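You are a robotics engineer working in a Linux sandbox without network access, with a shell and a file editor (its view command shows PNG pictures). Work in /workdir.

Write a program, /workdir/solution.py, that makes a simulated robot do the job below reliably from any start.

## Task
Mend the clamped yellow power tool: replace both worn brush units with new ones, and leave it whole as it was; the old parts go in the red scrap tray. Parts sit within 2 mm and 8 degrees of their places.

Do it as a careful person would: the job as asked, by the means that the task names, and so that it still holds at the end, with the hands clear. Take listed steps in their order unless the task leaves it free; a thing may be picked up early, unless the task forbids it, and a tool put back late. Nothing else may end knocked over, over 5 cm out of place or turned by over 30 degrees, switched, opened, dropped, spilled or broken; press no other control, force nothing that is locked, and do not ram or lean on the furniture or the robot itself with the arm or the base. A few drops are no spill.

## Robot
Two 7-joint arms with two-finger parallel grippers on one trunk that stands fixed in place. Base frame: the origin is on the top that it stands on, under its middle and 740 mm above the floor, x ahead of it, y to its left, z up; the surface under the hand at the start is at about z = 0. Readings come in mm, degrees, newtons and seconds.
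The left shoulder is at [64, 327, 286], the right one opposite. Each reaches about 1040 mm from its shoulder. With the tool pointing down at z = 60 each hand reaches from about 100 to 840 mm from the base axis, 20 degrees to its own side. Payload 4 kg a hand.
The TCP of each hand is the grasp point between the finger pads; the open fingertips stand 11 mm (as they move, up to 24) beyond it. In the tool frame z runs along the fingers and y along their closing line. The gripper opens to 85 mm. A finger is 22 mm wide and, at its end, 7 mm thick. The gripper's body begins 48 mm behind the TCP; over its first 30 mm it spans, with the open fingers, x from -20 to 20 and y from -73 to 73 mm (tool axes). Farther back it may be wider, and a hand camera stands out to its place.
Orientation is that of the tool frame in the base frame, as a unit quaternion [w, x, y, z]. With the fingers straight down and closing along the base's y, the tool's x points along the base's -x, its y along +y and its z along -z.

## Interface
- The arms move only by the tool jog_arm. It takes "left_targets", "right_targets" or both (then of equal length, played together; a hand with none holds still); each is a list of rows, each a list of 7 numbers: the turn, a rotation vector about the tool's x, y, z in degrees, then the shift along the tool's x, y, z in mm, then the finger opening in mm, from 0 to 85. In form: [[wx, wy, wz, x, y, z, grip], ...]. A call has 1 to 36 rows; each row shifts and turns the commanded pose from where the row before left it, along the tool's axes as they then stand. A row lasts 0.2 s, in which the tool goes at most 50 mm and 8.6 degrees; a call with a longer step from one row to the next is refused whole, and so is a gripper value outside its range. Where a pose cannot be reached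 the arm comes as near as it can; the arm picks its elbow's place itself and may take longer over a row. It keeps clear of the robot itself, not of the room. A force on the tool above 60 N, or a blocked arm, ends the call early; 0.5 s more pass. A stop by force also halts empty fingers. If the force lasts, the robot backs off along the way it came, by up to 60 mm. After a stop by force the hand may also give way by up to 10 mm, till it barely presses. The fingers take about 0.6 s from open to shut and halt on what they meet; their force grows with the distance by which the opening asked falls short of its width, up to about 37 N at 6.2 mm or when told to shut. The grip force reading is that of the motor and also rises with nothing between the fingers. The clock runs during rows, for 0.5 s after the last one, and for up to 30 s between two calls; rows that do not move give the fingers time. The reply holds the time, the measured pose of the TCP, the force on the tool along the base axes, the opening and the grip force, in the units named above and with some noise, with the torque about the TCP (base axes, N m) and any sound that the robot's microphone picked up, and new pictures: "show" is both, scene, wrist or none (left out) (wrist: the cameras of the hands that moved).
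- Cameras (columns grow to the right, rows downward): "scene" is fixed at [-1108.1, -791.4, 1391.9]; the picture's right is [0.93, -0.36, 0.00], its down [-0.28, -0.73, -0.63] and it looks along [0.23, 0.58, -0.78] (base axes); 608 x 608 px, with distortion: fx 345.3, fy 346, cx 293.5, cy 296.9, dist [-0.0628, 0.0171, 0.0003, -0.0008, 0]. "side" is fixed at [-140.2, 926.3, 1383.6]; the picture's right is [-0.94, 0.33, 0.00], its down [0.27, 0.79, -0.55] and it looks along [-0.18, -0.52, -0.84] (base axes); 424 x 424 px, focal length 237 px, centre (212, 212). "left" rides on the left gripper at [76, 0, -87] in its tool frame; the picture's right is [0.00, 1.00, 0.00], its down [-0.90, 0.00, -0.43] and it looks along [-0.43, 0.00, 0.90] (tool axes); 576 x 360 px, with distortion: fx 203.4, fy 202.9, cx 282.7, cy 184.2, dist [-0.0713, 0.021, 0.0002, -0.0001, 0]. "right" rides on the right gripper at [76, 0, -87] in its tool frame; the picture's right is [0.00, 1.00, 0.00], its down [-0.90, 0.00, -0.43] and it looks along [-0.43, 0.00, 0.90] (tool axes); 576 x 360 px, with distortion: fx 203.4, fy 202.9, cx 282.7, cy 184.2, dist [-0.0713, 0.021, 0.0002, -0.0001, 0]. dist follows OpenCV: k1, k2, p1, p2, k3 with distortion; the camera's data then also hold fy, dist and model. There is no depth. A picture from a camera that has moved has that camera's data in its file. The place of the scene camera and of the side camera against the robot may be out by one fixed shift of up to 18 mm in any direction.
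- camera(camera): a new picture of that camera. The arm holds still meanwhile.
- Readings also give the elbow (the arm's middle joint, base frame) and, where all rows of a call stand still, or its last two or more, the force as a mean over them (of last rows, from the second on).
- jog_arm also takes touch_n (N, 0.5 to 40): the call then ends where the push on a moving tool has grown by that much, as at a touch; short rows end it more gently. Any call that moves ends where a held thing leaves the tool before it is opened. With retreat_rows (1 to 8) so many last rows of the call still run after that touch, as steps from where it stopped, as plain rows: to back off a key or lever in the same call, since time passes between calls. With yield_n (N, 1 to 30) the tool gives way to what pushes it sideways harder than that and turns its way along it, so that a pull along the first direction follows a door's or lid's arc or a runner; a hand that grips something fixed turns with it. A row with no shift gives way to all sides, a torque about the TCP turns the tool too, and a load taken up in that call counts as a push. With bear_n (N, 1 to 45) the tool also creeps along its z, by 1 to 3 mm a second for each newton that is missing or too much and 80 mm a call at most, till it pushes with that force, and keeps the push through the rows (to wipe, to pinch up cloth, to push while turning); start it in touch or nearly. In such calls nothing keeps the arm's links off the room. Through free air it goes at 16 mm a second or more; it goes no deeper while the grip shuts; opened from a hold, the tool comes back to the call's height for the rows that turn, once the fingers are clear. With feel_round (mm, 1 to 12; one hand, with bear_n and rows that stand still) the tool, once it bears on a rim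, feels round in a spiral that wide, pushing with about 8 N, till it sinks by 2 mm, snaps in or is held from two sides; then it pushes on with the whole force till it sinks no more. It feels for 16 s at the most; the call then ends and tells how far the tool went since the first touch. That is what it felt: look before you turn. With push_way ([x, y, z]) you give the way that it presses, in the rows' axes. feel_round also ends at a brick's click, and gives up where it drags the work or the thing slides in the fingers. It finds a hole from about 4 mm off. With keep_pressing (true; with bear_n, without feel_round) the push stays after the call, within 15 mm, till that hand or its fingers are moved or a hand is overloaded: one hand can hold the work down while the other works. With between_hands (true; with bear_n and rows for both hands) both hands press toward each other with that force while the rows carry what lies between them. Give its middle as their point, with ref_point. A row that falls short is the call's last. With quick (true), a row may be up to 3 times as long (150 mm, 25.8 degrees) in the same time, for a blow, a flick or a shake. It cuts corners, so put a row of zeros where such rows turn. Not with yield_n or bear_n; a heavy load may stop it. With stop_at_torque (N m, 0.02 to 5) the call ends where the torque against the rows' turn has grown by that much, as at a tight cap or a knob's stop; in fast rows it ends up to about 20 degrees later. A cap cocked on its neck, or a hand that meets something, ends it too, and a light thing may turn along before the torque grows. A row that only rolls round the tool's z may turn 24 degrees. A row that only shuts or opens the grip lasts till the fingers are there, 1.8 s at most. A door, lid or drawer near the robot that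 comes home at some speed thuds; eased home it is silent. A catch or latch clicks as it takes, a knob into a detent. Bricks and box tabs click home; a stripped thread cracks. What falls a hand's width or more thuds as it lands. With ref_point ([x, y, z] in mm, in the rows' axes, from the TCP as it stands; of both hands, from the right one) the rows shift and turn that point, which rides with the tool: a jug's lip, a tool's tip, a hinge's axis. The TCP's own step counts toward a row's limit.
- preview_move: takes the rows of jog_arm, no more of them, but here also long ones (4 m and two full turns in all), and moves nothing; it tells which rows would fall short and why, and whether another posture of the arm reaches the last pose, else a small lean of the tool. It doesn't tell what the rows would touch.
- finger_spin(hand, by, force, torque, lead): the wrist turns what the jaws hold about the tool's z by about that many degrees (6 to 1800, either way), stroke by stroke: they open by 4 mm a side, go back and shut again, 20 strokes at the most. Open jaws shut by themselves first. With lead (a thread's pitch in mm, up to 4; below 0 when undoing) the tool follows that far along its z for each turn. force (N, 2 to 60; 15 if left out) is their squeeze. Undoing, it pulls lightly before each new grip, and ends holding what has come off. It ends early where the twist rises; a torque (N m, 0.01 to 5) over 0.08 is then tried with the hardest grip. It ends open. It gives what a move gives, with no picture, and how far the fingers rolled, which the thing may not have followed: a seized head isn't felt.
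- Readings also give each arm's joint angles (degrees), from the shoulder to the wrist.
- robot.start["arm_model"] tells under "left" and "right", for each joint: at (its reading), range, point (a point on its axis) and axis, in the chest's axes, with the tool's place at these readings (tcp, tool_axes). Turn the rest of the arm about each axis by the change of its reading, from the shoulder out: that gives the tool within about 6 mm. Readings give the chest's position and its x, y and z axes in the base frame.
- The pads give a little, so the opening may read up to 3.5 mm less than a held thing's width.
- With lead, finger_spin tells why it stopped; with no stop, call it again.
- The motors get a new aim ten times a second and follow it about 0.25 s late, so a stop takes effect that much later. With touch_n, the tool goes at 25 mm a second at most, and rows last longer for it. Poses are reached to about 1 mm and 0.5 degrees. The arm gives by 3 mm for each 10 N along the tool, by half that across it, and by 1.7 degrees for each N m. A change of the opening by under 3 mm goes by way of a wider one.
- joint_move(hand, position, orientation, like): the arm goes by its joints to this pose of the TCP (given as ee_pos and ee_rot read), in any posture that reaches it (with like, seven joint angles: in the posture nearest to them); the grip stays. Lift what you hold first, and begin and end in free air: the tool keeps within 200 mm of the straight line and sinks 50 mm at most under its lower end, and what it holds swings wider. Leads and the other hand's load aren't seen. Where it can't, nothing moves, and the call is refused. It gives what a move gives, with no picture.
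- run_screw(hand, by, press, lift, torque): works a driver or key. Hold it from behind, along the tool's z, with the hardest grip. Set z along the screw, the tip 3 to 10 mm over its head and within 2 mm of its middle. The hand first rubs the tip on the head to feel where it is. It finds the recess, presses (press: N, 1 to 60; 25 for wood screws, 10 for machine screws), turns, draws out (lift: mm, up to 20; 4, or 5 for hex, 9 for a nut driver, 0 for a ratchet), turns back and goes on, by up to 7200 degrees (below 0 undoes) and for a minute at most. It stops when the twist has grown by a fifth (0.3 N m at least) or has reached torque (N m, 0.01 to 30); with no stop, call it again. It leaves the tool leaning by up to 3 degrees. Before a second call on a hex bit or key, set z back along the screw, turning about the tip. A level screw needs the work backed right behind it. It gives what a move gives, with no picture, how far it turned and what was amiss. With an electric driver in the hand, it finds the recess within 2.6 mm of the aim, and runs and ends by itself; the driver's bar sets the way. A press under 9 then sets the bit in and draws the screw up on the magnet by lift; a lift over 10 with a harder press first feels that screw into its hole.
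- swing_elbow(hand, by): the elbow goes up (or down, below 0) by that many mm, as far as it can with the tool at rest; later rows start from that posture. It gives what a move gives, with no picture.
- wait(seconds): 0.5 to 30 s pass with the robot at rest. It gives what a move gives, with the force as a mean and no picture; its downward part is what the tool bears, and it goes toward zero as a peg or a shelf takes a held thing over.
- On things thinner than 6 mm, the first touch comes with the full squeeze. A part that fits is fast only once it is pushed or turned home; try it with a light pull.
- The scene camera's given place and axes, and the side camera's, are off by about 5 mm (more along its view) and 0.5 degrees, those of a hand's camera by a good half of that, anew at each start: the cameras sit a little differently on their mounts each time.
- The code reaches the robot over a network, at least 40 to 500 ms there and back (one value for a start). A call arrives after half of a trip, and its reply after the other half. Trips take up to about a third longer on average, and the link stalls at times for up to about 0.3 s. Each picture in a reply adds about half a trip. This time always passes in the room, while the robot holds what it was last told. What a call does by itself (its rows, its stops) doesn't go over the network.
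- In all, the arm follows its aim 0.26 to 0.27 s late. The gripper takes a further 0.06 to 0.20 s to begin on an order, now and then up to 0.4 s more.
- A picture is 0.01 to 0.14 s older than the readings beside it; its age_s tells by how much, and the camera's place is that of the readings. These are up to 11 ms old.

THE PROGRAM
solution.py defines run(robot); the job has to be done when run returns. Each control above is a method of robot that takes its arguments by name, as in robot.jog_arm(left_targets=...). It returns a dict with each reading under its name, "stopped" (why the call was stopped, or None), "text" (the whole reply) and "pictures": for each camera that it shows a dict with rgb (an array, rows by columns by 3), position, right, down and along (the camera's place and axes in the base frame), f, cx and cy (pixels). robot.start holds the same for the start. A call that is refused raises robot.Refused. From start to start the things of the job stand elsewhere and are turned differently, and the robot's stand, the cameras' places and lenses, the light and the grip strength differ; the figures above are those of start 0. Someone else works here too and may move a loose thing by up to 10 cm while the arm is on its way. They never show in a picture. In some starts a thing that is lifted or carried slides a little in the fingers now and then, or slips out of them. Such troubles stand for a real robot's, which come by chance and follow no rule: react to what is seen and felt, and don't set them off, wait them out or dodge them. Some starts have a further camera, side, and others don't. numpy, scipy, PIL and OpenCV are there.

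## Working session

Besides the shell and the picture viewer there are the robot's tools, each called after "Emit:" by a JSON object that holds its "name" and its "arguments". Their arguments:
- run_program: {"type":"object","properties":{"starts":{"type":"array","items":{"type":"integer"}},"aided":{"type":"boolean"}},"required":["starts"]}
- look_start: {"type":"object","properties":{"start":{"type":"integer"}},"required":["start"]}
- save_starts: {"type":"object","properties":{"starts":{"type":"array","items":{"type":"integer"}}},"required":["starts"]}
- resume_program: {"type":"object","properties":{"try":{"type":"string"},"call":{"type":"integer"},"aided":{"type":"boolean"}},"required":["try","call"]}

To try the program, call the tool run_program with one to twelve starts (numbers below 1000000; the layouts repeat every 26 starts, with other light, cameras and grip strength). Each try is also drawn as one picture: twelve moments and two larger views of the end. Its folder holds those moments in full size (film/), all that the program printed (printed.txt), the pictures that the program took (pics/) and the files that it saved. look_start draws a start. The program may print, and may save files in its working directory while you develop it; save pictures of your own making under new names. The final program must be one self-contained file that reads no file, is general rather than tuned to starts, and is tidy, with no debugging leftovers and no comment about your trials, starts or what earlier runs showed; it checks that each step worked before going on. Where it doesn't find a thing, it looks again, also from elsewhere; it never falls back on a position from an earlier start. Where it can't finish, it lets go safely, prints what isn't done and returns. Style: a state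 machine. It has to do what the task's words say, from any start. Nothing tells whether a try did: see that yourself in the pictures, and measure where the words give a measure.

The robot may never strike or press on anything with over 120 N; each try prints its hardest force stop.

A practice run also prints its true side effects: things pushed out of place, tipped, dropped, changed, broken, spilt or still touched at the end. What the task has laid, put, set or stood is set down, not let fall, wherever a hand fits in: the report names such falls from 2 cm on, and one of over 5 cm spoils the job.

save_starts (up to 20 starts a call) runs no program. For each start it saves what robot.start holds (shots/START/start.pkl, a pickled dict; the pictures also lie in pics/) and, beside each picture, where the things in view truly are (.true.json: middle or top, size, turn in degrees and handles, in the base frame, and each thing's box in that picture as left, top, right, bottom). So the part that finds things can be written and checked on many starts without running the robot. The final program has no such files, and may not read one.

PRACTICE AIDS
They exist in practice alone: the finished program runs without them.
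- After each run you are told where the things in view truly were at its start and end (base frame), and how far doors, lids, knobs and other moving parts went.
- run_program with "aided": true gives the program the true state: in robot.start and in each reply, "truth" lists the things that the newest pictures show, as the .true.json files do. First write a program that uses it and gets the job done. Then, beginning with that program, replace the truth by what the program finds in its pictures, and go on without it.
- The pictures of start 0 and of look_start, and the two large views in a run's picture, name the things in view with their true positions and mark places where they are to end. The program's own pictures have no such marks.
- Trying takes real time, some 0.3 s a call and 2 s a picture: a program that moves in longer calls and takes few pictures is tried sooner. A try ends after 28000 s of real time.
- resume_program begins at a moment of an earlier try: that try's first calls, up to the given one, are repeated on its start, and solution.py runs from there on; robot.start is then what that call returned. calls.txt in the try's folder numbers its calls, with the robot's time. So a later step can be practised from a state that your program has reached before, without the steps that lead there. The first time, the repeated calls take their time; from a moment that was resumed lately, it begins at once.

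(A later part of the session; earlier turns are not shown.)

View /workdir/runs/015_start0/film.png

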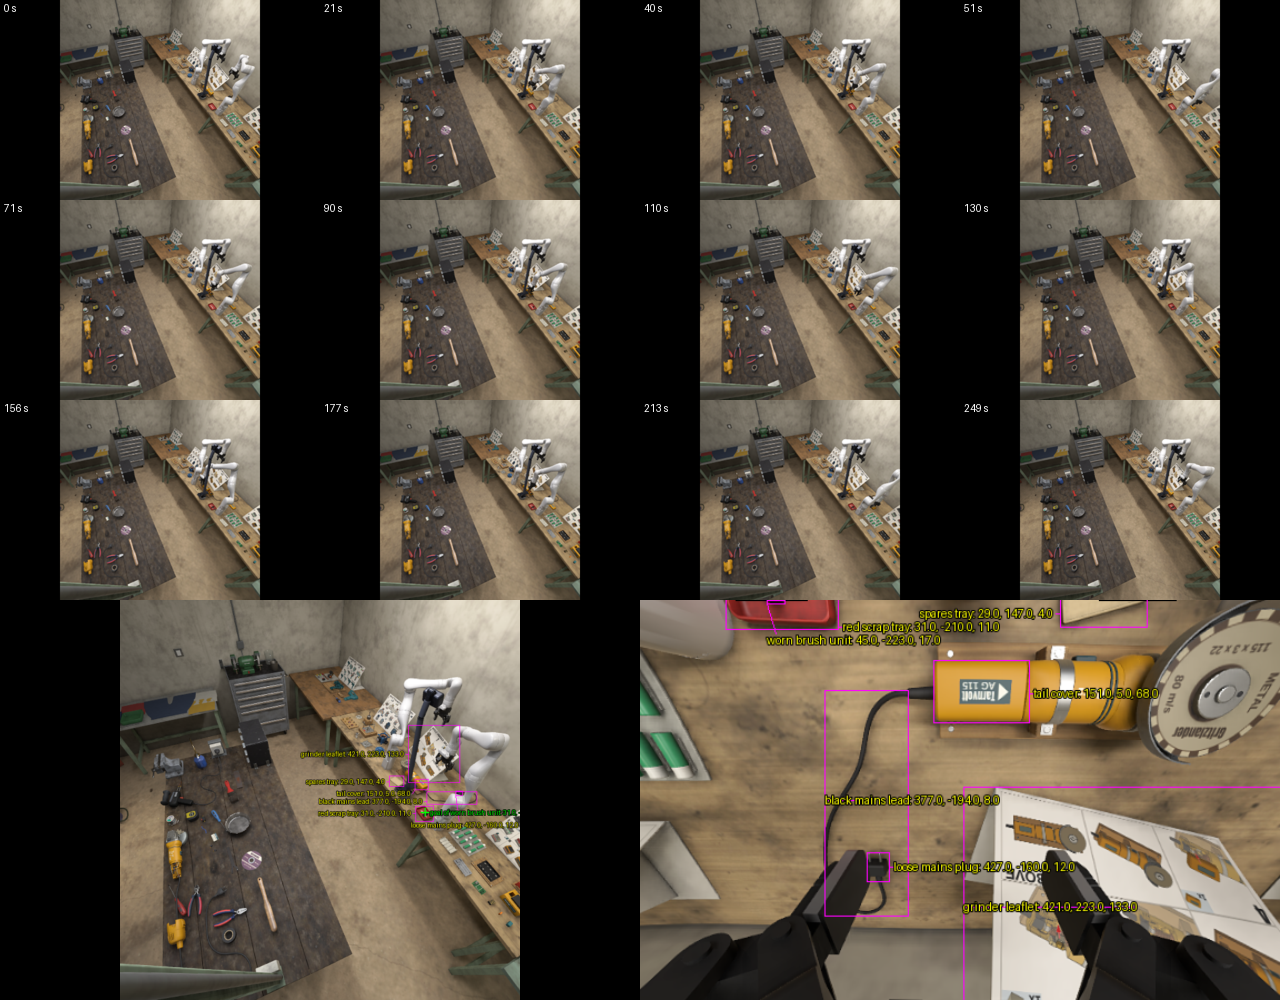

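```bash
cd /workdir; ls runs/015_start0; cut -c1-230 runs/015_start0/printed.txt | grep -v "worn brush.*rel \[ *-\?[0-9][0-9][0-9]" | head -220
```

```text
calls.txt
film
film.png
log.pkl
pics
printed.txt
solution.py
t2.6 aim [230. -20. 300.] err [-0.1 -0.3  0.4] [0. 0. 0.] f [ 1.1 -0.2  0.3] open 85.4 0.1  
     T survey new brush unit [32.0, 125.0, 17.0] [16.0, 15.0, 25.0] yaw -80.0 tilt 0 [4.0, 29.0] rel [197.9 145.3 283.4]
     T survey tail cover [151.0, 5.0, 68.0] [89.0, 58.0, 24.0] yaw -90.0 tilt 0 [56.0, 80.0] rel [ 78.9  25.3 232.4]
t5.7 aim [190.  10. 170.] err [ 0.1  0.  -0.4] [0. 0. 0.] f [0.7 0.1 0. ] open 85.4 0.0  
     T cal new brush unit [32.0, 125.0, 17.0] [16.0, 15.0, 25.0] yaw -80.0 tilt 0 [4.0, 29.0] rel [158.1 115.  152.6]
     T cal tail cover [151.0, 5.0, 68.0] [89.0, 58.0, 24.0] yaw -90.0 tilt 0 [56.0, 80.0] rel [ 39.1  -5.  101.6]
t9.0 aim [201.6 -38.2 137.4] err [1.  0.3 0.1] [ 0.3 -0.   0.1] f [0.2 0.6 0. ] open 85.4 0.0  
     T cal new brush unit [32.0, 125.0, 17.0] [16.0, 15.0, 25.0] yaw -80.0 tilt 0 [4.0, 29.0] rel [ 32.9  93.1 245.8]
     T cal new brush unit [24.0, 168.0, 17.0] [16.0, 15.0, 25.0] yaw -72.0 tilt 0 [4.0, 29.0] rel [ 27.6 131.5 266. ]
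     T cal tail cover [151.0, 5.0, 68.0] [89.0, 58.0, 24.0] yaw -90.0 tilt 0 [56.0, 80.0] rel [-5.2  7.5 96.2]
t11.9 aim [228.1  19.4 125. ] err [ 0.2  0.3 -0.2] [ 0.1 -0.3 -0. ] f [0.3 0.5 0.1] open 85.4 0.1  
     T cal new brush unit [32.0, 125.0, 17.0] [16.0, 15.0, 25.0] yaw -80.0 tilt 0 [4.0, 29.0] rel [ 78.8 119.7 201.7]
     T cal new brush unit [24.0, 168.0, 17.0] [16.0, 15.0, 25.0] yaw -72.0 tilt 0 [4.0, 29.0] rel [ 86.5 162.7 203.4]
     T cal tail cover [151.0, 5.0, 68.0] [89.0, 58.0, 24.0] yaw -90.0 tilt 0 [56.0, 80.0] rel [19.2 -7.5 94.8]
t16.5 aim [151. -30. 170.] err [ 0.   0.1 -0.5] [-0.1 -0.1  0.2] f [ 1.  -0.1  0.2] open 85.4 0.0  
     T cal new brush unit [32.0, 125.0, 17.0] [16.0, 15.0, 25.0] yaw -80.0 tilt 0 [4.0, 29.0] rel [ 155.5 -118.8  152.1]
     T cal tail cover [151.0, 5.0, 68.0] [89.0, 58.0, 24.0] yaw -90.0 tilt 0 [56.0, 80.0] rel [ 35.   -0.  101.5]
t20.9 aim [111.  10. 170.] err [-1.2  0.   0.3] [0.  0.1 0.1] f [ 0.  0. -1.] open 85.4 0.1  
     T cal new brush unit [32.0, 125.0, 17.0] [16.0, 15.0, 25.0] yaw -80.0 tilt 0 [4.0, 29.0] rel [ -77.3 -115.2  153.5]
     T cal new brush unit [24.0, 168.0, 17.0] [16.0, 15.0, 25.0] yaw -72.0 tilt 0 [4.0, 29.0] rel [ -85.2 -158.2  153.5]
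     T cal tail cover [151.0, 5.0, 68.0] [89.0, 58.0, 24.0] yaw -90.0 tilt 0 [56.0, 80.0] rel [ 41.4   5.1 102.2]
t25.3 aim [150.7   5.  123. ] err [-0.4  1.1 -0.2] [-0.2 -0.  -0. ] f [-0.1  0.3  0. ] open 85.4 0.1  
     T cover_near new brush unit [32.0, 125.0, 17.0] [16.0, 15.0, 25.0] yaw -80.0 tilt 0 [4.0, 29.0] rel [ 119.2 -118.3  105.5]
     T cover_near tail cover [151.0, 5.0, 68.0] [89.0, 58.0, 24.0] yaw -90.0 tilt 0 [56.0, 80.0] rel [-0.9  0.7 54.8]
t28.1 aim [150.7   5.   78. ] err [-0.6  1.1  0.3] [-0.2 -0.  -0. ] f [-0.1  0.4 -0.1] open 85.4 0.1  
t29.1 aim [151.2   4.1  77.8] err [-0.5  0.4  1. ] [-0.3 -0.  -0. ] f [ 0.9 -0.4 -0.3] open 85.4 0.1  
t30.2 aim [151.2   4.5  77.1] err [-0.9 -0.2  0.3] [ 0.1 -0.2 -0. ] f [ 0.   0.1 -0.2] open 85.4 0.0  
t31.2 aim [151.5   5.1  77.6] err [-0.3  0.8  1.3] [-0.1 -0.   0. ] f [ 0.7  0.4 -0.6] open 85.4 0.1  
t32.2 aim [151.1   4.4  76.9] err [-0.6  0.1  0.5] [-0.2 -0.1  0. ] f [ 0.6  0.2 -0.4] open 85.4 0.1  
     T cover_at new brush unit [32.0, 125.0, 17.0] [16.0, 15.0, 25.0] yaw -80.0 tilt 0 [4.0, 29.0] rel [ 120.7 -118.5   60.1]
     T cover_at tail cover [151.0, 5.0, 68.0] [89.0, 58.0, 24.0] yaw -90.0 tilt 0 [56.0, 80.0] rel [0.5 0.5 9.4]
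t34.2 aim [151.1   4.4  76.9] err [-0.1  0.4  1. ] [-0.1 -0.1  0. ] f [1.1 0.5 1.7] open 58.0 37.0  
t35.4 aim [151.1   4.4  76.9] err [-0.1  0.4  1. ] [-0.1 -0.1  0. ] f [ 1.9 -0.4 -0.2] open 58.0 37.0  
     T cover_gripped new brush unit [32.0, 125.0, 17.0] [16.0, 15.0, 25.0] yaw -80.0 tilt 0 [4.0, 29.0] rel [ 120.3 -119.1   60.6]
     T cover_gripped tail cover [151.0, 5.0, 68.0] [89.0, 58.0, 24.0] yaw -90.0 tilt 0 [56.0, 80.0] rel [ 0.2 -0.   9.9]
t37.6 aim [150.7   5.   90. ] err [-0.6  0.1  0.6] [-0.1  0.   0. ] f [ 0.3 -0.1  0.3] open 58.0 37.1  heard: pop
t39.5 aim [150.7   5.  128. ] err [-0.1  1.1  1.1] [-0.1  0.   0. ] f [-0.6  0.7 -1. ] open 58.0 36.5  
     T cover_held new brush unit [32.0, 125.0, 17.0] [16.0, 15.0, 25.0] yaw -80.0 tilt 0 [4.0, 29.0] rel [ 119.1 -118.4  112.1]
     T cover_held tail cover [150.0, 6.0, 119.0] [89.0, 58.0, 24.0] yaw -90.0 tilt 0 [107.0, 132.0] rel [-0.1 -0.6 10.1]
     T cover_held worn brush unit [168.0, 17.0, 59.0] [16.0, 15.0, 25.0] yaw -90.0 tilt 0 [46.0, 71.0] rel [11.  17.5 70.1]
     T cover_held worn brush unit [134.0, 17.0, 59.0] [16.0, 15.0, 25.0] yaw 90.0 tilt 0 [46.0, 71.0] rel [ 11.  -16.5  70.1]
t44.7 aim [ 330. -330.   34.] err [0.  0.4 1.1] [-0.1  0.1  0.1] f [ 0.1 -0.7 -0.8] open 58.0 36.7  
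     T cover_held tail cover [330.0, -330.0, 26.0] [89.0, 58.0, 24.0] yaw -90.0 tilt 0 [13.0, 38.0] rel [-0.4  0.   9.1]
t47.1 aim [ 330. -330.   15.] err [0.  0.4 6.6] [-0.1 -0.1  0.1] f [-0.2  0.3  0.5] open 58.0 37.4 stopped in row 6 (right hand): the force on the tool changed by as much as was asked; the commanded pose now lies on the row's line
t48.4 aim [ 330.  -330.    21.6] err [ 0.   0.4 -0. ] [-0.1 -0.1  0.1] f [0.  0.1 0.3] open 85.3 0.1  
t50.6 aim [ 330.  -329.6   66.6] err [ 0.1 -1.2  0.8] [-0.1 -0.1  0.1] f [0.2 0.5 0.8] open 85.3 0.0  
     T cover_put tail cover [330.0, -329.0, 12.0] [89.0, 58.0, 24.0] yaw -90.0 tilt 0 [0.0, 24.0] rel [ 1.8 -0.1 55.4]
t55.2 aim [151. -30. 150.] err [-0.4  1.1 -0.1] [0.  0.  0.1] f [-0.2  0.  -0.4] open 85.3 0.0  
     T open tail cover [330.0, -329.0, 12.0] [89.0, 58.0, 24.0] yaw -90.0 tilt 0 [0.0, 24.0] rel [-300.4  179.   137.9]
     T open worn brush unit [168.0, 17.0, 59.0] [16.0, 15.0, 25.0] yaw -90.0 tilt 0 [46.0, 71.0] rel [45.9 17.5 90.9]
     T open worn brush unit [134.0, 17.0, 59.0] [16.0, 15.0, 25.0] yaw 90.0 tilt 0 [46.0, 71.0] rel [ 45.9 -16.5  90.9]
t59.5 aim [190.  16. 150.] err [-0.6 -0.1 -0.3] [ 0.  -0.2  0. ] f [0.1 0.8 0. ] open 85.3 0.1  
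     T open tail cover [330.0, -329.0, 12.0] [89.0, 58.0, 24.0] yaw -90.0 tilt 0 [0.0, 24.0] rel [-140.  -344.9  138.3]
     T open worn brush unit [168.0, 17.0, 59.0] [16.0, 15.0, 25.0] yaw -90.0 tilt 0 [46.0, 71.0] rel [21.8  1.1 90.6]
     T open worn brush unit [134.0, 17.0, 59.0] [16.0, 15.0, 25.0] yaw 90.0 tilt 0 [46.0, 71.0] rel [55.8  1.1 90.5]
t61.9 aim [172.5  16.5 111.5] err [-1.  -0.1 -0.1] [ 0.1  0.1 -0. ] f [-0.4  0.2  0.6] open 30.5 0.0  
     T worn_near new brush unit [32.0, 125.0, 17.0] [16.0, 15.0, 25.0] yaw -80.0 tilt 0 [4.0, 29.0] rel [139.3 108.4  94.9]
     T worn_near tail cover [330.0, -329.0, 12.0] [89.0, 58.0, 24.0] yaw -90.0 tilt 0 [0.0, 24.0] rel [-158.7 -345.6   98.4]
     T worn_near worn brush unit [168.0, 17.0, 59.0] [16.0, 15.0, 25.0] yaw -90.0 tilt 0 [46.0, 71.0] rel [ 3.4  0.5 52.4]
     T worn_near worn brush unit [134.0, 17.0, 59.0] [16.0, 15.0, 25.0] yaw 90.0 tilt 0 [46.0, 71.0] rel [37.4  0.5 52.5]
t64.7 aim [172.5  16.5  86.5] err [-1.   0.3  0.9] [ 0.1  0.1 -0. ] f [-0.6 -0.7  0.6] open 30.5 0.0  
t66.1 aim [172.5  16.5  86.5] err [-1.   0.4  1.1] [ 0.1  0.1 -0. ] f [-0.2 -0.4  0.4] open 15.9 36.3  
t67.2 aim [172.5  16.5  86.5] err [-1.   0.4  1.1] [ 0.1  0.1 -0. ] f [ 0.   0.  -0.1] open 15.9 36.4  
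t69.2 aim [172.5  16.5 100.5] err [-0.7  0.6  0.6] [ 0.1  0.1 -0. ] f [-0.3  0.3  0.6] open 15.9 36.4  
t71.0 aim [172.5  16.5 121.5] err [-0.8  0.   1. ] [ 0.1  0.1 -0. ] f [ 0.2  0.2 -0.3] open 15.9 35.6  
     T worn_held new brush unit [32.0, 125.0, 17.0] [16.0, 15.0, 25.0] yaw -80.0 tilt 0 [4.0, 29.0] rel [139.5 108.3 106. ]
     T worn_held tail cover [330.0, -329.0, 12.0] [89.0, 58.0, 24.0] yaw -90.0 tilt 0 [0.0, 24.0] rel [-158.5 -345.7  109.5]
     T worn_held worn brush unit [168.0, 16.0, 93.0] [16.0, 15.0, 25.0] yaw -90.0 tilt 1 [81.0, 106.0] rel [ 3.6 -0.6 29.5]
     T worn_held worn brush unit [134.0, 17.0, 59.0] [16.0, 15.0, 25.0] yaw 90.0 tilt 0 [46.0, 71.0] rel [37.6  0.4 63.6]
t75.2 aim [  48. -205.   60.] err [-0.2 -0.1  0.1] [-0.  0.  0.] f [-0.6  0.9 -0.7] open 15.9 36.1  
     T worn_held tail cover [330.0, -329.0, 12.0] [89.0, 58.0, 24.0] yaw -90.0 tilt 0 [0.0, 24.0] rel [-282.2  -96.8   91. ]
     T worn_held worn brush unit [44.0, -216.0, 33.0] [16.0, 15.0, 25.0] yaw -90.0 tilt 23 [19.0, 48.0] rel [ 3.8  0.1 29.2]
t77.8 aim [  48. -205.   30.] err [ 0.1  0.1 15. ] [ 0.1 -0.  -0.1] f [-0.7 -0.2  0.6] open 15.9 35.9 stopped in row 7 (right hand): the force on the tool changed by as much as was asked; the commanded pose now lies on the row's l
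t79.2 aim [  48. -205.   45.] err [ 0.1  0.1 -0. ] [ 0.1 -0.  -0.1] f [-0.7 -0.4  0.3] open 29.9 0.1  
t81.2 aim [  48.  -186.3   91.4] err [-0.9  0.8 -0.4] [ 0.1 -0.  -0.1] f [ 0.2 -0.1 -0.6] open 29.9 0.0  
     T scrap tail cover [330.0, -329.0, 12.0] [89.0, 58.0, 24.0] yaw -90.0 tilt 0 [0.0, 24.0] rel [-283.2 -103.1  126.7]
     T scrap worn brush unit [45.0, -223.0, 17.0] [16.0, 15.0, 25.0] yaw -89.0 tilt 0 [4.0, 29.0] rel [ 2.1 -7.2 82.6]
t84.2 aim [ 140. -100.  140.] err [ 0.2 -0.1 -0.2] [0.  0.1 0.1] f [ 0.3 -0.5  0.6] open 29.9 0.1  
t86.6 aim [129.   16.5 111.5] err [-0.6  0.1  0.7] [0.  0.1 0.1] f [ 0.9 -0.1 -0.1] open 29.9 0.1  
     T worn_near new brush unit [32.0, 125.0, 17.0] [16.0, 15.0, 25.0] yaw -80.0 tilt 0 [4.0, 29.0] rel [ 96.  108.6  95.4]
     T worn_near new brush unit [24.0, 168.0, 17.0] [16.0, 15.0, 25.0] yaw -72.0 tilt 0 [4.0, 29.0] rel [103.9 151.6  95.4]
     T worn_near tail cover [330.0, -329.0, 12.0] [89.0, 58.0, 24.0] yaw -90.0 tilt 0 [0.0, 24.0] rel [-201.1 -346.    99.8]
     T worn_near worn brush unit [45.0, -223.0, 17.0] [16.0, 15.0, 25.0] yaw -89.0 tilt 0 [4.0, 29.0] rel [  83.7 -239.4   95.4]
     T worn_near worn brush unit [134.0, 17.0, 59.0] [16.0, 15.0, 25.0] yaw 90.0 tilt 0 [46.0, 71.0] rel [-5.7  0.4 53.2]
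t89.4 aim [129.   16.5  86.5] err [-0.8  0.1  0.1] [0.  0.1 0.2] f [0.  0.5 0.2] open 29.9 0.1  
t91.0 aim [129.   16.5  86.5] err [-0.7  0.2  0.5] [0.  0.1 0.1] f [0.3 0.1 0.6] open 16.2 33.8  
t92.2 aim [129.   16.5  86.5] err [-0.7  0.2  0.5] [0.  0.1 0.1] f [ 0.5 -0.5  1.3] open 16.2 33.4  
t94.2 aim [129.   16.5 100.5] err [ 0.  -0.6  0.5] [0.  0.1 0.1] f [ 0.2 -0.3 -0.1] open 16.2 33.7  
t96.0 aim [129.   16.5 121.5] err [-0.6 -0.5 -0.6] [0.  0.1 0.1] f [-0.2  1.1  0. ] open 16.2 33.7  
     T worn_held new brush unit [32.0, 125.0, 17.0] [16.0, 15.0, 25.0] yaw -80.0 tilt 0 [4.0, 29.0] rel [ 96.  109.2 104.1]
     T worn_held new brush unit [24.0, 168.0, 17.0] [16.0, 15.0, 25.0] yaw -72.0 tilt 0 [4.0, 29.0] rel [103.9 152.2 104.1]
     T worn_held tail cover [330.0, -329.0, 12.0] [89.0, 58.0, 24.0] yaw -90.0 tilt 0 [0.0, 24.0] rel [-201.1 -345.4  108.5]
     T worn_held worn brush unit [45.0, -223.0, 17.0] [16.0, 15.0, 25.0] yaw -89.0 tilt 0 [4.0, 29.0] rel [  83.7 -238.8  104.1]
     T worn_held worn brush unit [134.0, 16.0, 92.0] [16.0, 15.0, 25.0] yaw 90.0 tilt 1 [80.0, 105.0] rel [-5.7 -0.  28.9]
t100.4 aim [  14. -205.   60.] err [-0.4  0.7 -0.1] [-0.3  0.   0.2] f [ 0.   0.1 -0.2] open 16.2 33.1  
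     T worn_held tail cover [330.0, -329.0, 12.0] [89.0, 58.0, 24.0] yaw -90.0 tilt 0 [0.0, 24.0] rel [-315.9  -98.5   91.8]
     T worn_held worn brush unit [45.0, -223.0, 17.0] [16.0, 15.0, 25.0] yaw -89.0 tilt 0 [4.0, 29.0] rel [-31.4  -1.2  46.8]
     T worn_held worn brush unit [19.0, -215.0, 34.0] [16.0, 15.0, 25.0] yaw 90.0 tilt 23 [19.0, 48.0] rel [-5.4 -0.1 28. ]
t103.0 aim [  14. -205.   30.] err [-0.5 -1.  14.6] [-0.3  0.   0.2] f [-0.5  0.5  0.8] open 16.2 33.3 stopped in row 7 (right hand): the force on the tool changed by as much as was asked; the commanded pose now lies on the row's 
t104.7 aim [  14.  -205.    44.6] err [-0.3 -1.  -0. ] [-0.3  0.   0.2] f [-0.3  0.9  0. ] open 30.2 0.1  
t106.7 aim [  14.  -186.3   91. ] err [ 0.6  0.4 -0.3] [-0.3  0.   0.1] f [0.3 0.9 0.1] open 30.2 0.1  
     T scrap tail cover [330.0, -329.0, 12.0] [89.0, 58.0, 24.0] yaw -90.0 tilt 0 [0.0, 24.0] rel [-315.1 -103.2  127.2]
     T scrap worn brush unit [45.0, -223.0, 17.0] [16.0, 15.0, 25.0] yaw -89.0 tilt 0 [4.0, 29.0] rel [-30.4  -6.5  82.3]
     T scrap worn brush unit [19.0, -222.0, 17.0] [16.0, 15.0, 25.0] yaw 90.0 tilt 0 [4.0, 29.0] rel [-4.4 -5.5 81.9]
t109.7 aim [ 140. -100.  140.] err [-1.2  0.1  0.1] [-0.1 -0.1  0. ] f [ 0.7 -0.1 -0.1] open 30.2 0.1  
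t112.0 aim [190.  16. 150.] err [-0.9  0.1 -0.5] [-0.1 -0.1  0. ] f [ 0.2  1.  -0.1] open 30.2 0.1  
     T empty tail cover [330.0, -329.0, 12.0] [89.0, 58.0, 24.0] yaw -90.0 tilt 0 [0.0, 24.0] rel [-140.6 -344.8  138.5]
t115.6 aim [ 70. 165. 150.] err [ 0.9 -0.1  0.3] [-0.1  0.   0. ] f [0.6 0.3 0.6] open 32.0 0.0  
     T spares new brush unit [32.0, 125.0, 17.0] [16.0, 15.0, 25.0] yaw -80.0 tilt 0 [4.0, 29.0] rel [ 38.9 -39.6 133.4]
     T spares new brush unit [24.0, 168.0, 17.0] [16.0, 15.0, 25.0] yaw -72.0 tilt 0 [4.0, 29.0] rel [ 46.9   3.4 133.3]
     T spares tail cover [330.0, -329.0, 12.0] [89.0, 58.0, 24.0] yaw -90.0 tilt 0 [0.0, 24.0] rel [-259.1 -493.6  139.3]
t118.2 aim [ 62. 125.  90.] err [-0.6  0.7 -0.5] [-0.1 -0.1 -0.1] f [ 0.1  0.7 -0.5] open 32.0 0.1  
     T new_far new brush unit [32.0, 125.0, 17.0] [16.0, 15.0, 25.0] yaw -80.0 tilt 0 [4.0, 29.0] rel [29.5 -0.6 72.4]
     T new_far new brush unit [24.0, 168.0, 17.0] [16.0, 15.0, 25.0] yaw -72.0 tilt 0 [4.0, 29.0] rel [37.6 42.4 72.3]
     T new_far tail cover [330.0, -329.0, 12.0] [89.0, 58.0, 24.0] yaw -90.0 tilt 0 [0.0, 24.0] rel [-269.4 -454.    78.9]
t120.6 aim [ 35.9 125.7  65. ] err [-0.2  1.  -0.5] [-0.2 -0.  -0.2] f [0.3 0.4 0.6] open 32.0 0.1  
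     T new_near new brush unit [32.0, 125.0, 17.0] [16.0, 15.0, 25.0] yaw -80.0 tilt 0 [4.0, 29.0] rel [ 3.9 -0.9 47.5]
     T new_near new brush unit [24.0, 168.0, 17.0] [16.0, 15.0, 25.0] yaw -72.0 tilt 0 [4.0, 29.0] rel [ 4.5 42.9 47.3]
     T new_near tail cover [330.0, -329.0, 12.0] [89.0, 58.0, 24.0] yaw -90.0 tilt 0 [0.0, 24.0] rel [-212.8 -498.8   54.4]
t123.0 aim [ 35.9 125.7  45. ] err [-0.   0.6 -1.1] [-0.2 -0.  -0.2] f [-0.8  1.2  1.1] open 32.0 0.1  
t123.9 aim [ 36.  125.2  45.9] err [ 0.1  0.6 -0.7] [ 0.1 -0.3  0.2] f [-0.5 -1.1 -0.4] open 32.0 0.1  
t125.0 aim [ 35.8 125.1  45.7] err [ 0.8  0.7 -0.2] [-0.2 -0.3  0.4] f [ 0.3 -1.  -0.1] open 32.0 0.1  
t125.9 aim [ 35.3 125.   45.3] err [ 0.6  1.  -1.1] [-0.2  0.2  0. ] f [ 0.1 -0.2  0. ] open 32.0 0.0  
t126.9 aim [ 35.3 124.8  46. ] err [-0.2  0.5 -0.8] [ 0.2 -0.1 -0. ] f [-0.3  0.6  0.4] open 32.0 0.0  
t128.5 aim [ 35.3 124.8  46. ] err [-0.   0.5 -0.8] [ 0.2 -0.1 -0. ] f [-0.5  0.8  0.4] open 15.9 33.6  
t129.7 aim [ 35.3 124.8  46. ] err [-0.   0.5 -0.8] [ 0.2 -0.1 -0. ] f [-0.1 -0.2 -0.9] open 15.9 33.5  
     T new_gripped new brush unit [32.0, 125.0, 17.0] [16.0, 15.0, 25.0] yaw -80.0 tilt 0 [4.0, 29.0] rel [ 3.4  0.1 28.2]
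     T new_gripped new brush unit [24.0, 168.0, 17.0] [16.0, 15.0, 25.0] yaw -72.0 tilt 0 [4.0, 29.0] rel [ 3.9 43.8 28.4]
     T new_gripped tail cover [330.0, -329.0, 12.0] [89.0, 58.0, 24.0] yaw -90.0 tilt 0 [0.0, 24.0] rel [-212.3 -498.3   31.3]
t132.1 aim [ 35.9 125.7  85. ] err [-0.6  0.1 -0.9] [ 0.2 -0.1 -0. ] f [ 0.8  0.5 -1. ] open 15.9 33.1  
     T new_held new brush unit [32.0, 125.0, 56.0] [16.0, 15.0, 25.0] yaw -80.0 tilt 0 [43.0, 68.0] rel [ 3.5 -0.4 28.1]
     T new_held new brush unit [24.0, 168.0, 17.0] [16.0, 15.0, 25.0] yaw -72.0 tilt 0 [4.0, 29.0] rel [ 4.2 43.1 67.3]
     T new_held tail cover [330.0, -329.0, 12.0] [89.0, 58.0, 24.0] yaw -90.0 tilt 0 [0.0, 24.0] rel [-212.1 -499.    70.2]
t135.4 aim [110.  70. 130.] err [-0.2 -0.1 -0.5] [ 0.1 -0.1 -0. ] f [ 1.5 -0.3 -0.4] open 15.9 33.0  
t137.6 aim [171.7  16.5 116.5] err [-0.5  0.2  0.2] [ 0.1 -0.1  0. ] f [-0.5  0.2 -0.9] open 15.9 33.8  
     T new_held new brush unit [167.0, 17.0, 88.0] [16.0, 15.0, 25.0] yaw -90.0 tilt 0 [75.0, 101.0] rel [ 4.3  0.2 28.7]
     T new_held tail cover [330.0, -329.0, 12.0] [89.0, 58.0, 24.0] yaw -90.0 tilt 0 [0.0, 24.0] rel [-158.6 -345.9  104.3]
t139.8 aim [171.7  16.5 101.5] err [-0.5  0.2 -0.5] [0.1 0.  0.1] f [-0.5 -0.2 -0.1] open 15.9 33.2  
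t140.8 aim [172.1  16.3 101.9] err [-0.7  0.6 -0.5] [ 0.2 -0.1  0.1] f [ 0.1 -0.3  0.9] open 15.9 33.5  
t141.8 aim [172.3  16.  102. ] err [ 0.5  0.6 -0.9] [ 0.3 -0.1  0.1] f [ 0.4 -0.1 -0.4] open 15.9 33.6  
t142.8 aim [171.5  15.9 102.3] err [-0.1  1.  -0.7] [-0.2  0.   0.1] f [-0.8  0.   0.1] open 15.9 33.6  
t143.8 aim [171.7  15.6 102.2] err [-0.6  1.  -0.7] [ 0.  -0.   0.2] f [-0.1  0.6 -0.4] open 15.9 33.9  
     T new_over new brush unit [168.0, 17.0, 73.0] [16.0, 15.0, 25.0] yaw -90.0 tilt 0 [60.0, 85.0] rel [ 3.1  0.3 28.5]
     T new_over tail cover [330.0, -329.0, 12.0] [89.0, 58.0, 24.0] yaw -90.0 tilt 0 [0.0, 24.0] rel [-158.2 -346.1   88.8]
t146.8 aim [171.7  16.5  83.5] err [-0.1  0.6  3.7] [ 0.  -0.1  0.2] f [-0.6  0.   0.6] open 15.9 32.9 stopped in row 10 (right hand): the force on the tool changed by as much as was asked; the commanded pose now lies on the row's
t148.9 aim [171.7  16.3  82.2] err [-0.1  0.8  5. ] [ 0.  -0.1  0.1] f [1.3 0.  1.1] open 15.9 34.0 stopped in row 5 (right hand): the force on the tool changed by as much as was asked; the commanded pose now lies on the row's lin
     T new_in new brush unit [168.0, 17.0, 59.0] [16.0, 15.0, 25.0] yaw -90.0 tilt 0 [46.0, 71.0] rel [ 3.7 -0.2 28.2]
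     T new_in tail cover [330.0, -329.0, 12.0] [89.0, 58.0, 24.0] yaw -90.0 tilt 0 [0.0, 24.0] rel [-158.2 -346.3   74.8]
t150.7 aim [171.7  16.3  87.2] err [-0.1  0.9  0. ] [ 0.  -0.   0.1] f [-0.2  0.8  1.1] open 28.1 0.1  
t152.4 aim [171.7  16.3 117.2] err [ 1.3  0.2 -0.3] [ 0.1 -0.1 -0. ] f [-0.2  0.8  0.3] open 28.1 0.0  
     T new_done new brush unit [168.0, 17.0, 59.0] [16.0, 15.0, 25.0] yaw -90.0 tilt 0 [46.0, 71.0] rel [ 5.1  0.4 57.9]
     T new_done tail cover [330.0, -329.0, 12.0] [89.0, 58.0, 24.0] yaw -90.0 tilt 0 [0.0, 24.0] rel [-156.8 -345.7  104.5]
t156.1 aim [ 70. 165. 150.] err [-0.5  0.8 -0.2] [0.1 0.  0.1] f [-0.1 -0.4  0.4] open 32.1 0.1  
     T spares new brush unit [168.0, 17.0, 59.0] [16.0, 15.0, 25.0] yaw -90.0 tilt 0 [46.0, 71.0] rel [ -98.2 -149.2   90.5]
     T spares new brush unit [24.0, 168.0, 17.0] [16.0, 15.0, 25.0] yaw -72.0 tilt 0 [4.0, 29.0] rel [ 45.5   2.  132.8]
     T spares tail cover [330.0, -329.0, 12.0] [89.0, 58.0, 24.0] yaw -90.0 tilt 0 [0.0, 24.0] rel [-259.5 -495.6  136.8]
t158.6 aim [ 54. 168.  90.] err [-0.4  1.  -0.4] [0.1 0.  0.1] f [ 1.4 -1.  -0.4] open 32.1 0.0  
     T new_far new brush unit [24.0, 168.0, 17.0] [16.0, 15.0, 25.0] yaw -72.0 tilt 0 [4.0, 29.0] rel [29.6 -1.1 72.6]
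     T new_far tail cover [330.0, -329.0, 12.0] [89.0, 58.0, 24.0] yaw -90.0 tilt 0 [0.0, 24.0] rel [-275.4 -498.7   76.6]
t161.2 aim [ 27.8 169.2  65. ] err [-0.8  0.8  0. ] [-0.1 -0.  -0.1] f [0.  0.9 0.4] open 32.1 0.1  
     T new_near new brush unit [168.0, 17.0, 59.0] [16.0, 15.0, 25.0] yaw -90.0 tilt 0 [46.0, 71.0] rel [ -87.  -189.     6.3]
     T new_near new brush unit [24.0, 168.0, 17.0] [16.0, 15.0, 25.0] yaw -72.0 tilt 0 [4.0, 29.0] rel [ 3.5 -0.9 48. ]
     T new_near tail cover [330.0, -329.0, 12.0] [89.0, 58.0, 24.0] yaw -90.0 tilt 0 [0.0, 24.0] rel [-134.5 -568.    54.1]
t163.6 aim [ 27.8 169.2  45. ] err [-1.   0.2 -0.7] [-0.1 -0.  -0.1] f [ 0.1 -0.3 -0.2] open 32.1 0.0  
t164.6 aim [ 28.6 169.1  45.6] err [-1.  -0.  -0.5] [-0.2 -0.  -0.1] f [ 0.2 -0.2  0.5] open 32.1 0.0  
t166.2 aim [ 28.6 169.1  45.6] err [-1.  -0.  -0.5] [-0.2 -0.  -0.1] f [-1.2  0.1  1. ] open 15.9 33.6  
t167.4 aim [ 28.6 169.1  45.6] err [-1.  -0.  -0.5] [-0.2 -0.  -0.1] f [ 0.  -0.3  0. ] open 15.9 32.6  
     T new_gripped new brush unit [24.0, 168.0, 17.0] [16.0, 15.0, 25.0] yaw -72.0 tilt 1 [4.0, 29.0] rel [ 3.8  0.1 28.1]
     T new_gripped tail cover [330.0, -329.0, 12.0] [89.0, 58.0, 24.0] yaw -90.0 tilt 0 [0.0, 24.0] rel [-134.2 -567.    34.2]
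t169.8 aim [ 27.8 169.2  85. ] err [-1.2  0.6 -0.9] [-0.2 -0.  -0.1] f [ 0.6 -0.6  0.2] open 15.9 33.0  
     T new_held new brush unit [168.0, 17.0, 59.0] [16.0, 15.0, 25.0] yaw -90.0 tilt 0 [46.0, 71.0] rel [ -87.5 -188.9   25.4]
     T new_held new brush unit [23.0, 169.0, 55.0] [16.0, 15.0, 25.0] yaw -72.0 tilt 1 [43.0, 68.0] rel [ 3.7  0.4 29.1]
     T new_held tail cover [330.0, -329.0, 12.0] [89.0, 58.0, 24.0] yaw -90.0 tilt 0 [0.0, 24.0] rel [-135.  -567.9   73.2]
t173.2 aim [110.  70. 130.] err [-0.8 -0.1 -0.4] [ 0.2 -0.1  0.2] f [-0.2  0.2  0.4] open 15.9 33.4  
t177.2 aim [130.  30. 135.] err [-0.7  0.  -0.2] [ 0.  -0.   0.2] f [ 0.4 -0.2  0.8] open 15.9 33.1  
t181.2 aim [129.8  16.5 116.5] err [-0.6  0.8 -0.6] [0.1 0.  0.3] f [-0.3 -0.7  0.1] open 15.9 32.6  
     T new_held new brush unit [168.0, 17.0, 59.0] [16.0, 15.0, 25.0] yaw -90.0 tilt 0 [46.0, 71.0] rel [38.8  0.6 56.9]
     T new_held new brush unit [133.0, 17.0, 87.0] [16.0, 15.0, 25.0] yaw 90.0 tilt 1 [75.0, 100.0] rel [ 3.8  0.4 28.9]
     T new_held tail cover [330.0, -329.0, 12.0] [89.0, 58.0, 24.0] yaw -90.0 tilt 0 [0.0, 24.0] rel [198.7 347.7 103.2]
     T new_held worn brush unit [45.0, -223.0, 17.0] [16.0, 15.0, 25.0] yaw -89.0 tilt 0 [4.0, 29.0] rel [-85.6 240.   98.4]
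t183.4 aim [129.8  16.5 101.5] err [-0.4  1.1 -1. ] [-0.   0.  -0.1] f [-0.3  0.3 -0.9] open 15.9 32.9  
t184.4 aim [130.1  15.6 102.3] err [ 0.2  0.5 -1.8] [ 0.1  0.  -0.3] f [ 0.6  0.1 -0.7] open 15.9 33.0  
t185.5 aim [129.7  15.9 103.1] err [-0.4  0.4 -1.4] [0.2 0.  0.1] f [-0.5 -0.1 -0.4] open 15.9 33.7  
t186.5 aim [130.1  16.1 102.9] err [-0.7  0.2 -1.2] [0.3 0.  0.3] f [ 1.1 -0.1 -0.1] open 15.9 32.8  
t187.5 aim [130.4  16.3 102.8] err [-0.3 -0.4 -1. ] [ 0.4 -0.   0. ] f [0.6 0.1 0.3] open 15.9 33.5  
     T new_over new brush unit [168.0, 17.0, 59.0] [16.0, 15.0, 25.0] yaw -90.0 tilt 0 [46.0, 71.0] rel [37.9 -1.2 42.8]
     T new_over new brush unit [134.0, 16.0, 73.0] [16.0, 15.0, 25.0] yaw 90.0 tilt 1 [60.0, 86.0] rel [ 3.9 -0.1 28.8]
     T new_over tail cover [330.0, -329.0, 12.0] [89.0, 58.0, 24.0] yaw -90.0 tilt 0 [0.0, 24.0] rel [201.3 344.3  89.1]
     T new_over worn brush unit [45.0, -223.0, 17.0] [16.0, 15.0, 25.0] yaw -89.0 tilt 0 [4.0, 29.0] rel [-84.1 239.4  84.3]
t190.6 aim [129.8  16.5  83.5] err [0.2 0.5 4.1] [0.  0.1 0. ] f [ 0.5  0.2 -0.1] open 15.9 33.8 stopped in row 9 (right hand): the force on the tool changed by as much as was asked; the commanded pose now lies on the row's line, 
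t192.7 aim [129.9  16.4  82.6] err [-0.   0.5  4.9] [ 0.2 -0.1  0. ] f [0.8 0.4 0.2] open 15.9 33.3 stopped in row 5 (right hand): the force on the tool changed by as much as was asked; the commanded pose now lies on the row's lin
     T new_in new brush unit [168.0, 17.0, 59.0] [16.0, 15.0, 25.0] yaw -90.0 tilt 0 [46.0, 71.0] rel [38.  -0.3 28.6]
     T new_in new brush unit [133.0, 17.0, 59.0] [16.0, 15.0, 25.0] yaw 90.0 tilt 1 [46.0, 71.0] rel [ 3.  -0.1 28.5]
     T new_in tail cover [330.0, -329.0, 12.0] [89.0, 58.0, 24.0] yaw -90.0 tilt 0 [0.0, 24.0] rel [201.3 345.1  75.9]
     T new_in worn brush unit [45.0, -223.0, 17.0] [16.0, 15.0, 25.0] yaw -89.0 tilt 0 [4.0, 29.0] rel [-84.1 240.2  70.3]
t194.5 aim [129.9  16.4  87.5] err [-1.3  0.3 -0.3] [ 0.  -0.1  0. ] f [ 0.3  0.6 -0.4] open 28.1 0.2  
t196.3 aim [129.9  16.4 117.5] err [-1.   0.6 -0.1] [-0.2 -0.1 -0.2] f [ 0.  -0.7  0. ] open 28.1 0.1  
     T new_done new brush unit [168.0, 17.0, 59.0] [16.0, 15.0, 25.0] yaw -90.0 tilt 0 [46.0, 71.0] rel [39.  -0.4 58.5]
     T new_done new brush unit [133.0, 17.0, 59.0] [16.0, 15.0, 25.0] yaw 90.0 tilt 0 [46.0, 71.0] rel [ 4.  -0.2 58.4]
     T new_done tail cover [330.0, -329.0, 12.0] [89.0, 58.0, 24.0] yaw -90.0 tilt 0 [0.0, 24.0] rel [202.3 344.8 107.2]
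     T new_done worn brush unit [45.0, -223.0, 17.0] [16.0, 15.0, 25.0] yaw -89.0 tilt 0 [4.0, 29.0] rel [-83.1 239.9 101.2]
t200.7 aim [140.   0. 160.] err [-0.8  0.9 -0.6] [ 0.2  0.  -0.1] f [-0.7 -0.1 -0.2] open 28.1 0.0  
t202.5 aim [151. -30. 150.] err [-0.6  0.5 -0.5] [ 0.2  0.  -0.1] f [0.3 0.6 0. ] open 85.4 0.1  
     T both_in new brush unit [168.0, 17.0, 59.0] [16.0, 15.0, 25.0] yaw -90.0 tilt 0 [46.0, 71.0] rel [46.3 17.5 90.6]
     T both_in new brush unit [133.0, 17.0, 59.0] [16.0, 15.0, 25.0] yaw 90.0 tilt 0 [46.0, 71.0] rel [ 46.2 -17.5  90.6]
     T both_in tail cover [330.0, -329.0, 12.0] [89.0, 58.0, 24.0] yaw -90.0 tilt 0 [0.0, 24.0] rel [-299.6  180.   136.7]
t206.9 aim [ 330.  -329.6  171.6] err [0.1 0.3 0.5] [ 0.1  0.1 -0.1] f [-0.2  0.2 -0.4] open 85.4 0.1  
     T cover_far tail cover [330.0, -329.0, 12.0] [89.0, 58.0, 24.0] yaw -90.0 tilt 0 [0.0, 24.0] rel [1.000e-01 1.000e-01 1.601e+02]
t209.9 aim [ 330. -329.   67.] err [-0.1  0.9  0.5] [ 0.  0. -0.] f [-1.1  0.8  0.2] open 85.4 0.1  
     T cover_near2 tail cover [330.0, -329.0, 12.0] [89.0, 58.0, 24.0] yaw -90.0 tilt 0 [0.0, 24.0] rel [-0.9  0.1 55.5]
t212.7 aim [ 330.  -329.6   22. ] err [-0.4  0.4  0.1] [ 0.2  0.  -0.1] f [-0.3 -0.9  0.3] open 85.4 0.1  
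t213.7 aim [ 330.3 -329.9   21.9] err [-0.7  1.2  0.6] [ 0.3  0.  -0.1] f [ 0.4 -0.1 -0.5] open 85.4 0.0  
t214.7 aim [ 330.6 -330.6   21.5] err [-0.5  1.2  0.1] [ 0.4  0.  -0.1] f [-0.5  0.4  0.3] open 85.4 0.0  
t215.7 aim [ 330.6 -330.8   21.8] err [-0.6  1.6  0.1] [-0.1  0.2 -0.1] f [-0.7  0.2 -0.2] open 85.4 0.1  
t216.7 aim [ 330.6 -331.1   21.9] err [ 0.2  0.6 -0.1] [ 0.1  0.2 -0.1] f [ 0.2  0.1 -0.6] open 85.4 0.0  
t218.3 aim [ 330.6 -331.1   21.9] err [ 0.2  1.  -0.1] [ 0.2  0.2 -0.1] f [ 0.  -0.4 -1.1] open 57.9 36.6  
t219.4 aim [ 330.6 -331.1   21.9] err [ 0.3  1.  -0.1] [ 0.2  0.2 -0.1] f [-0.1  0.3 -0.9] open 57.9 36.9  
     T cover_gripped2 tail cover [331.0, -330.0, 12.0] [89.0, 58.0, 24.0] yaw -90.0 tilt 0 [0.0, 24.0] rel [0.1 0.1 9.8]
t221.8 aim [ 330.  -329.6   72. ] err [0.5 0.1 0.7] [ 0.1  0.2 -0.1] f [ 0.1  0.8 -0.3] open 57.3 37.5  
t226.0 aim [151.    0.8 112.9] err [-0.2 -0.  -0.2] [-0. -0. -0.] f [ 0.3  0.1 -0.5] open 57.3 36.8  
```

```bash
cd /workdir; cat > dev/quiet.py <<'E'
import builtins as _b
_LOG = open('log.txt', 'w')
def print(*a, **k):
    _b.print(*a, file=_LOG, flush=True)
E
cat dev/quiet.py dev/mot.py dev/p1.py > solution.py
```

```text
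(no output)
```

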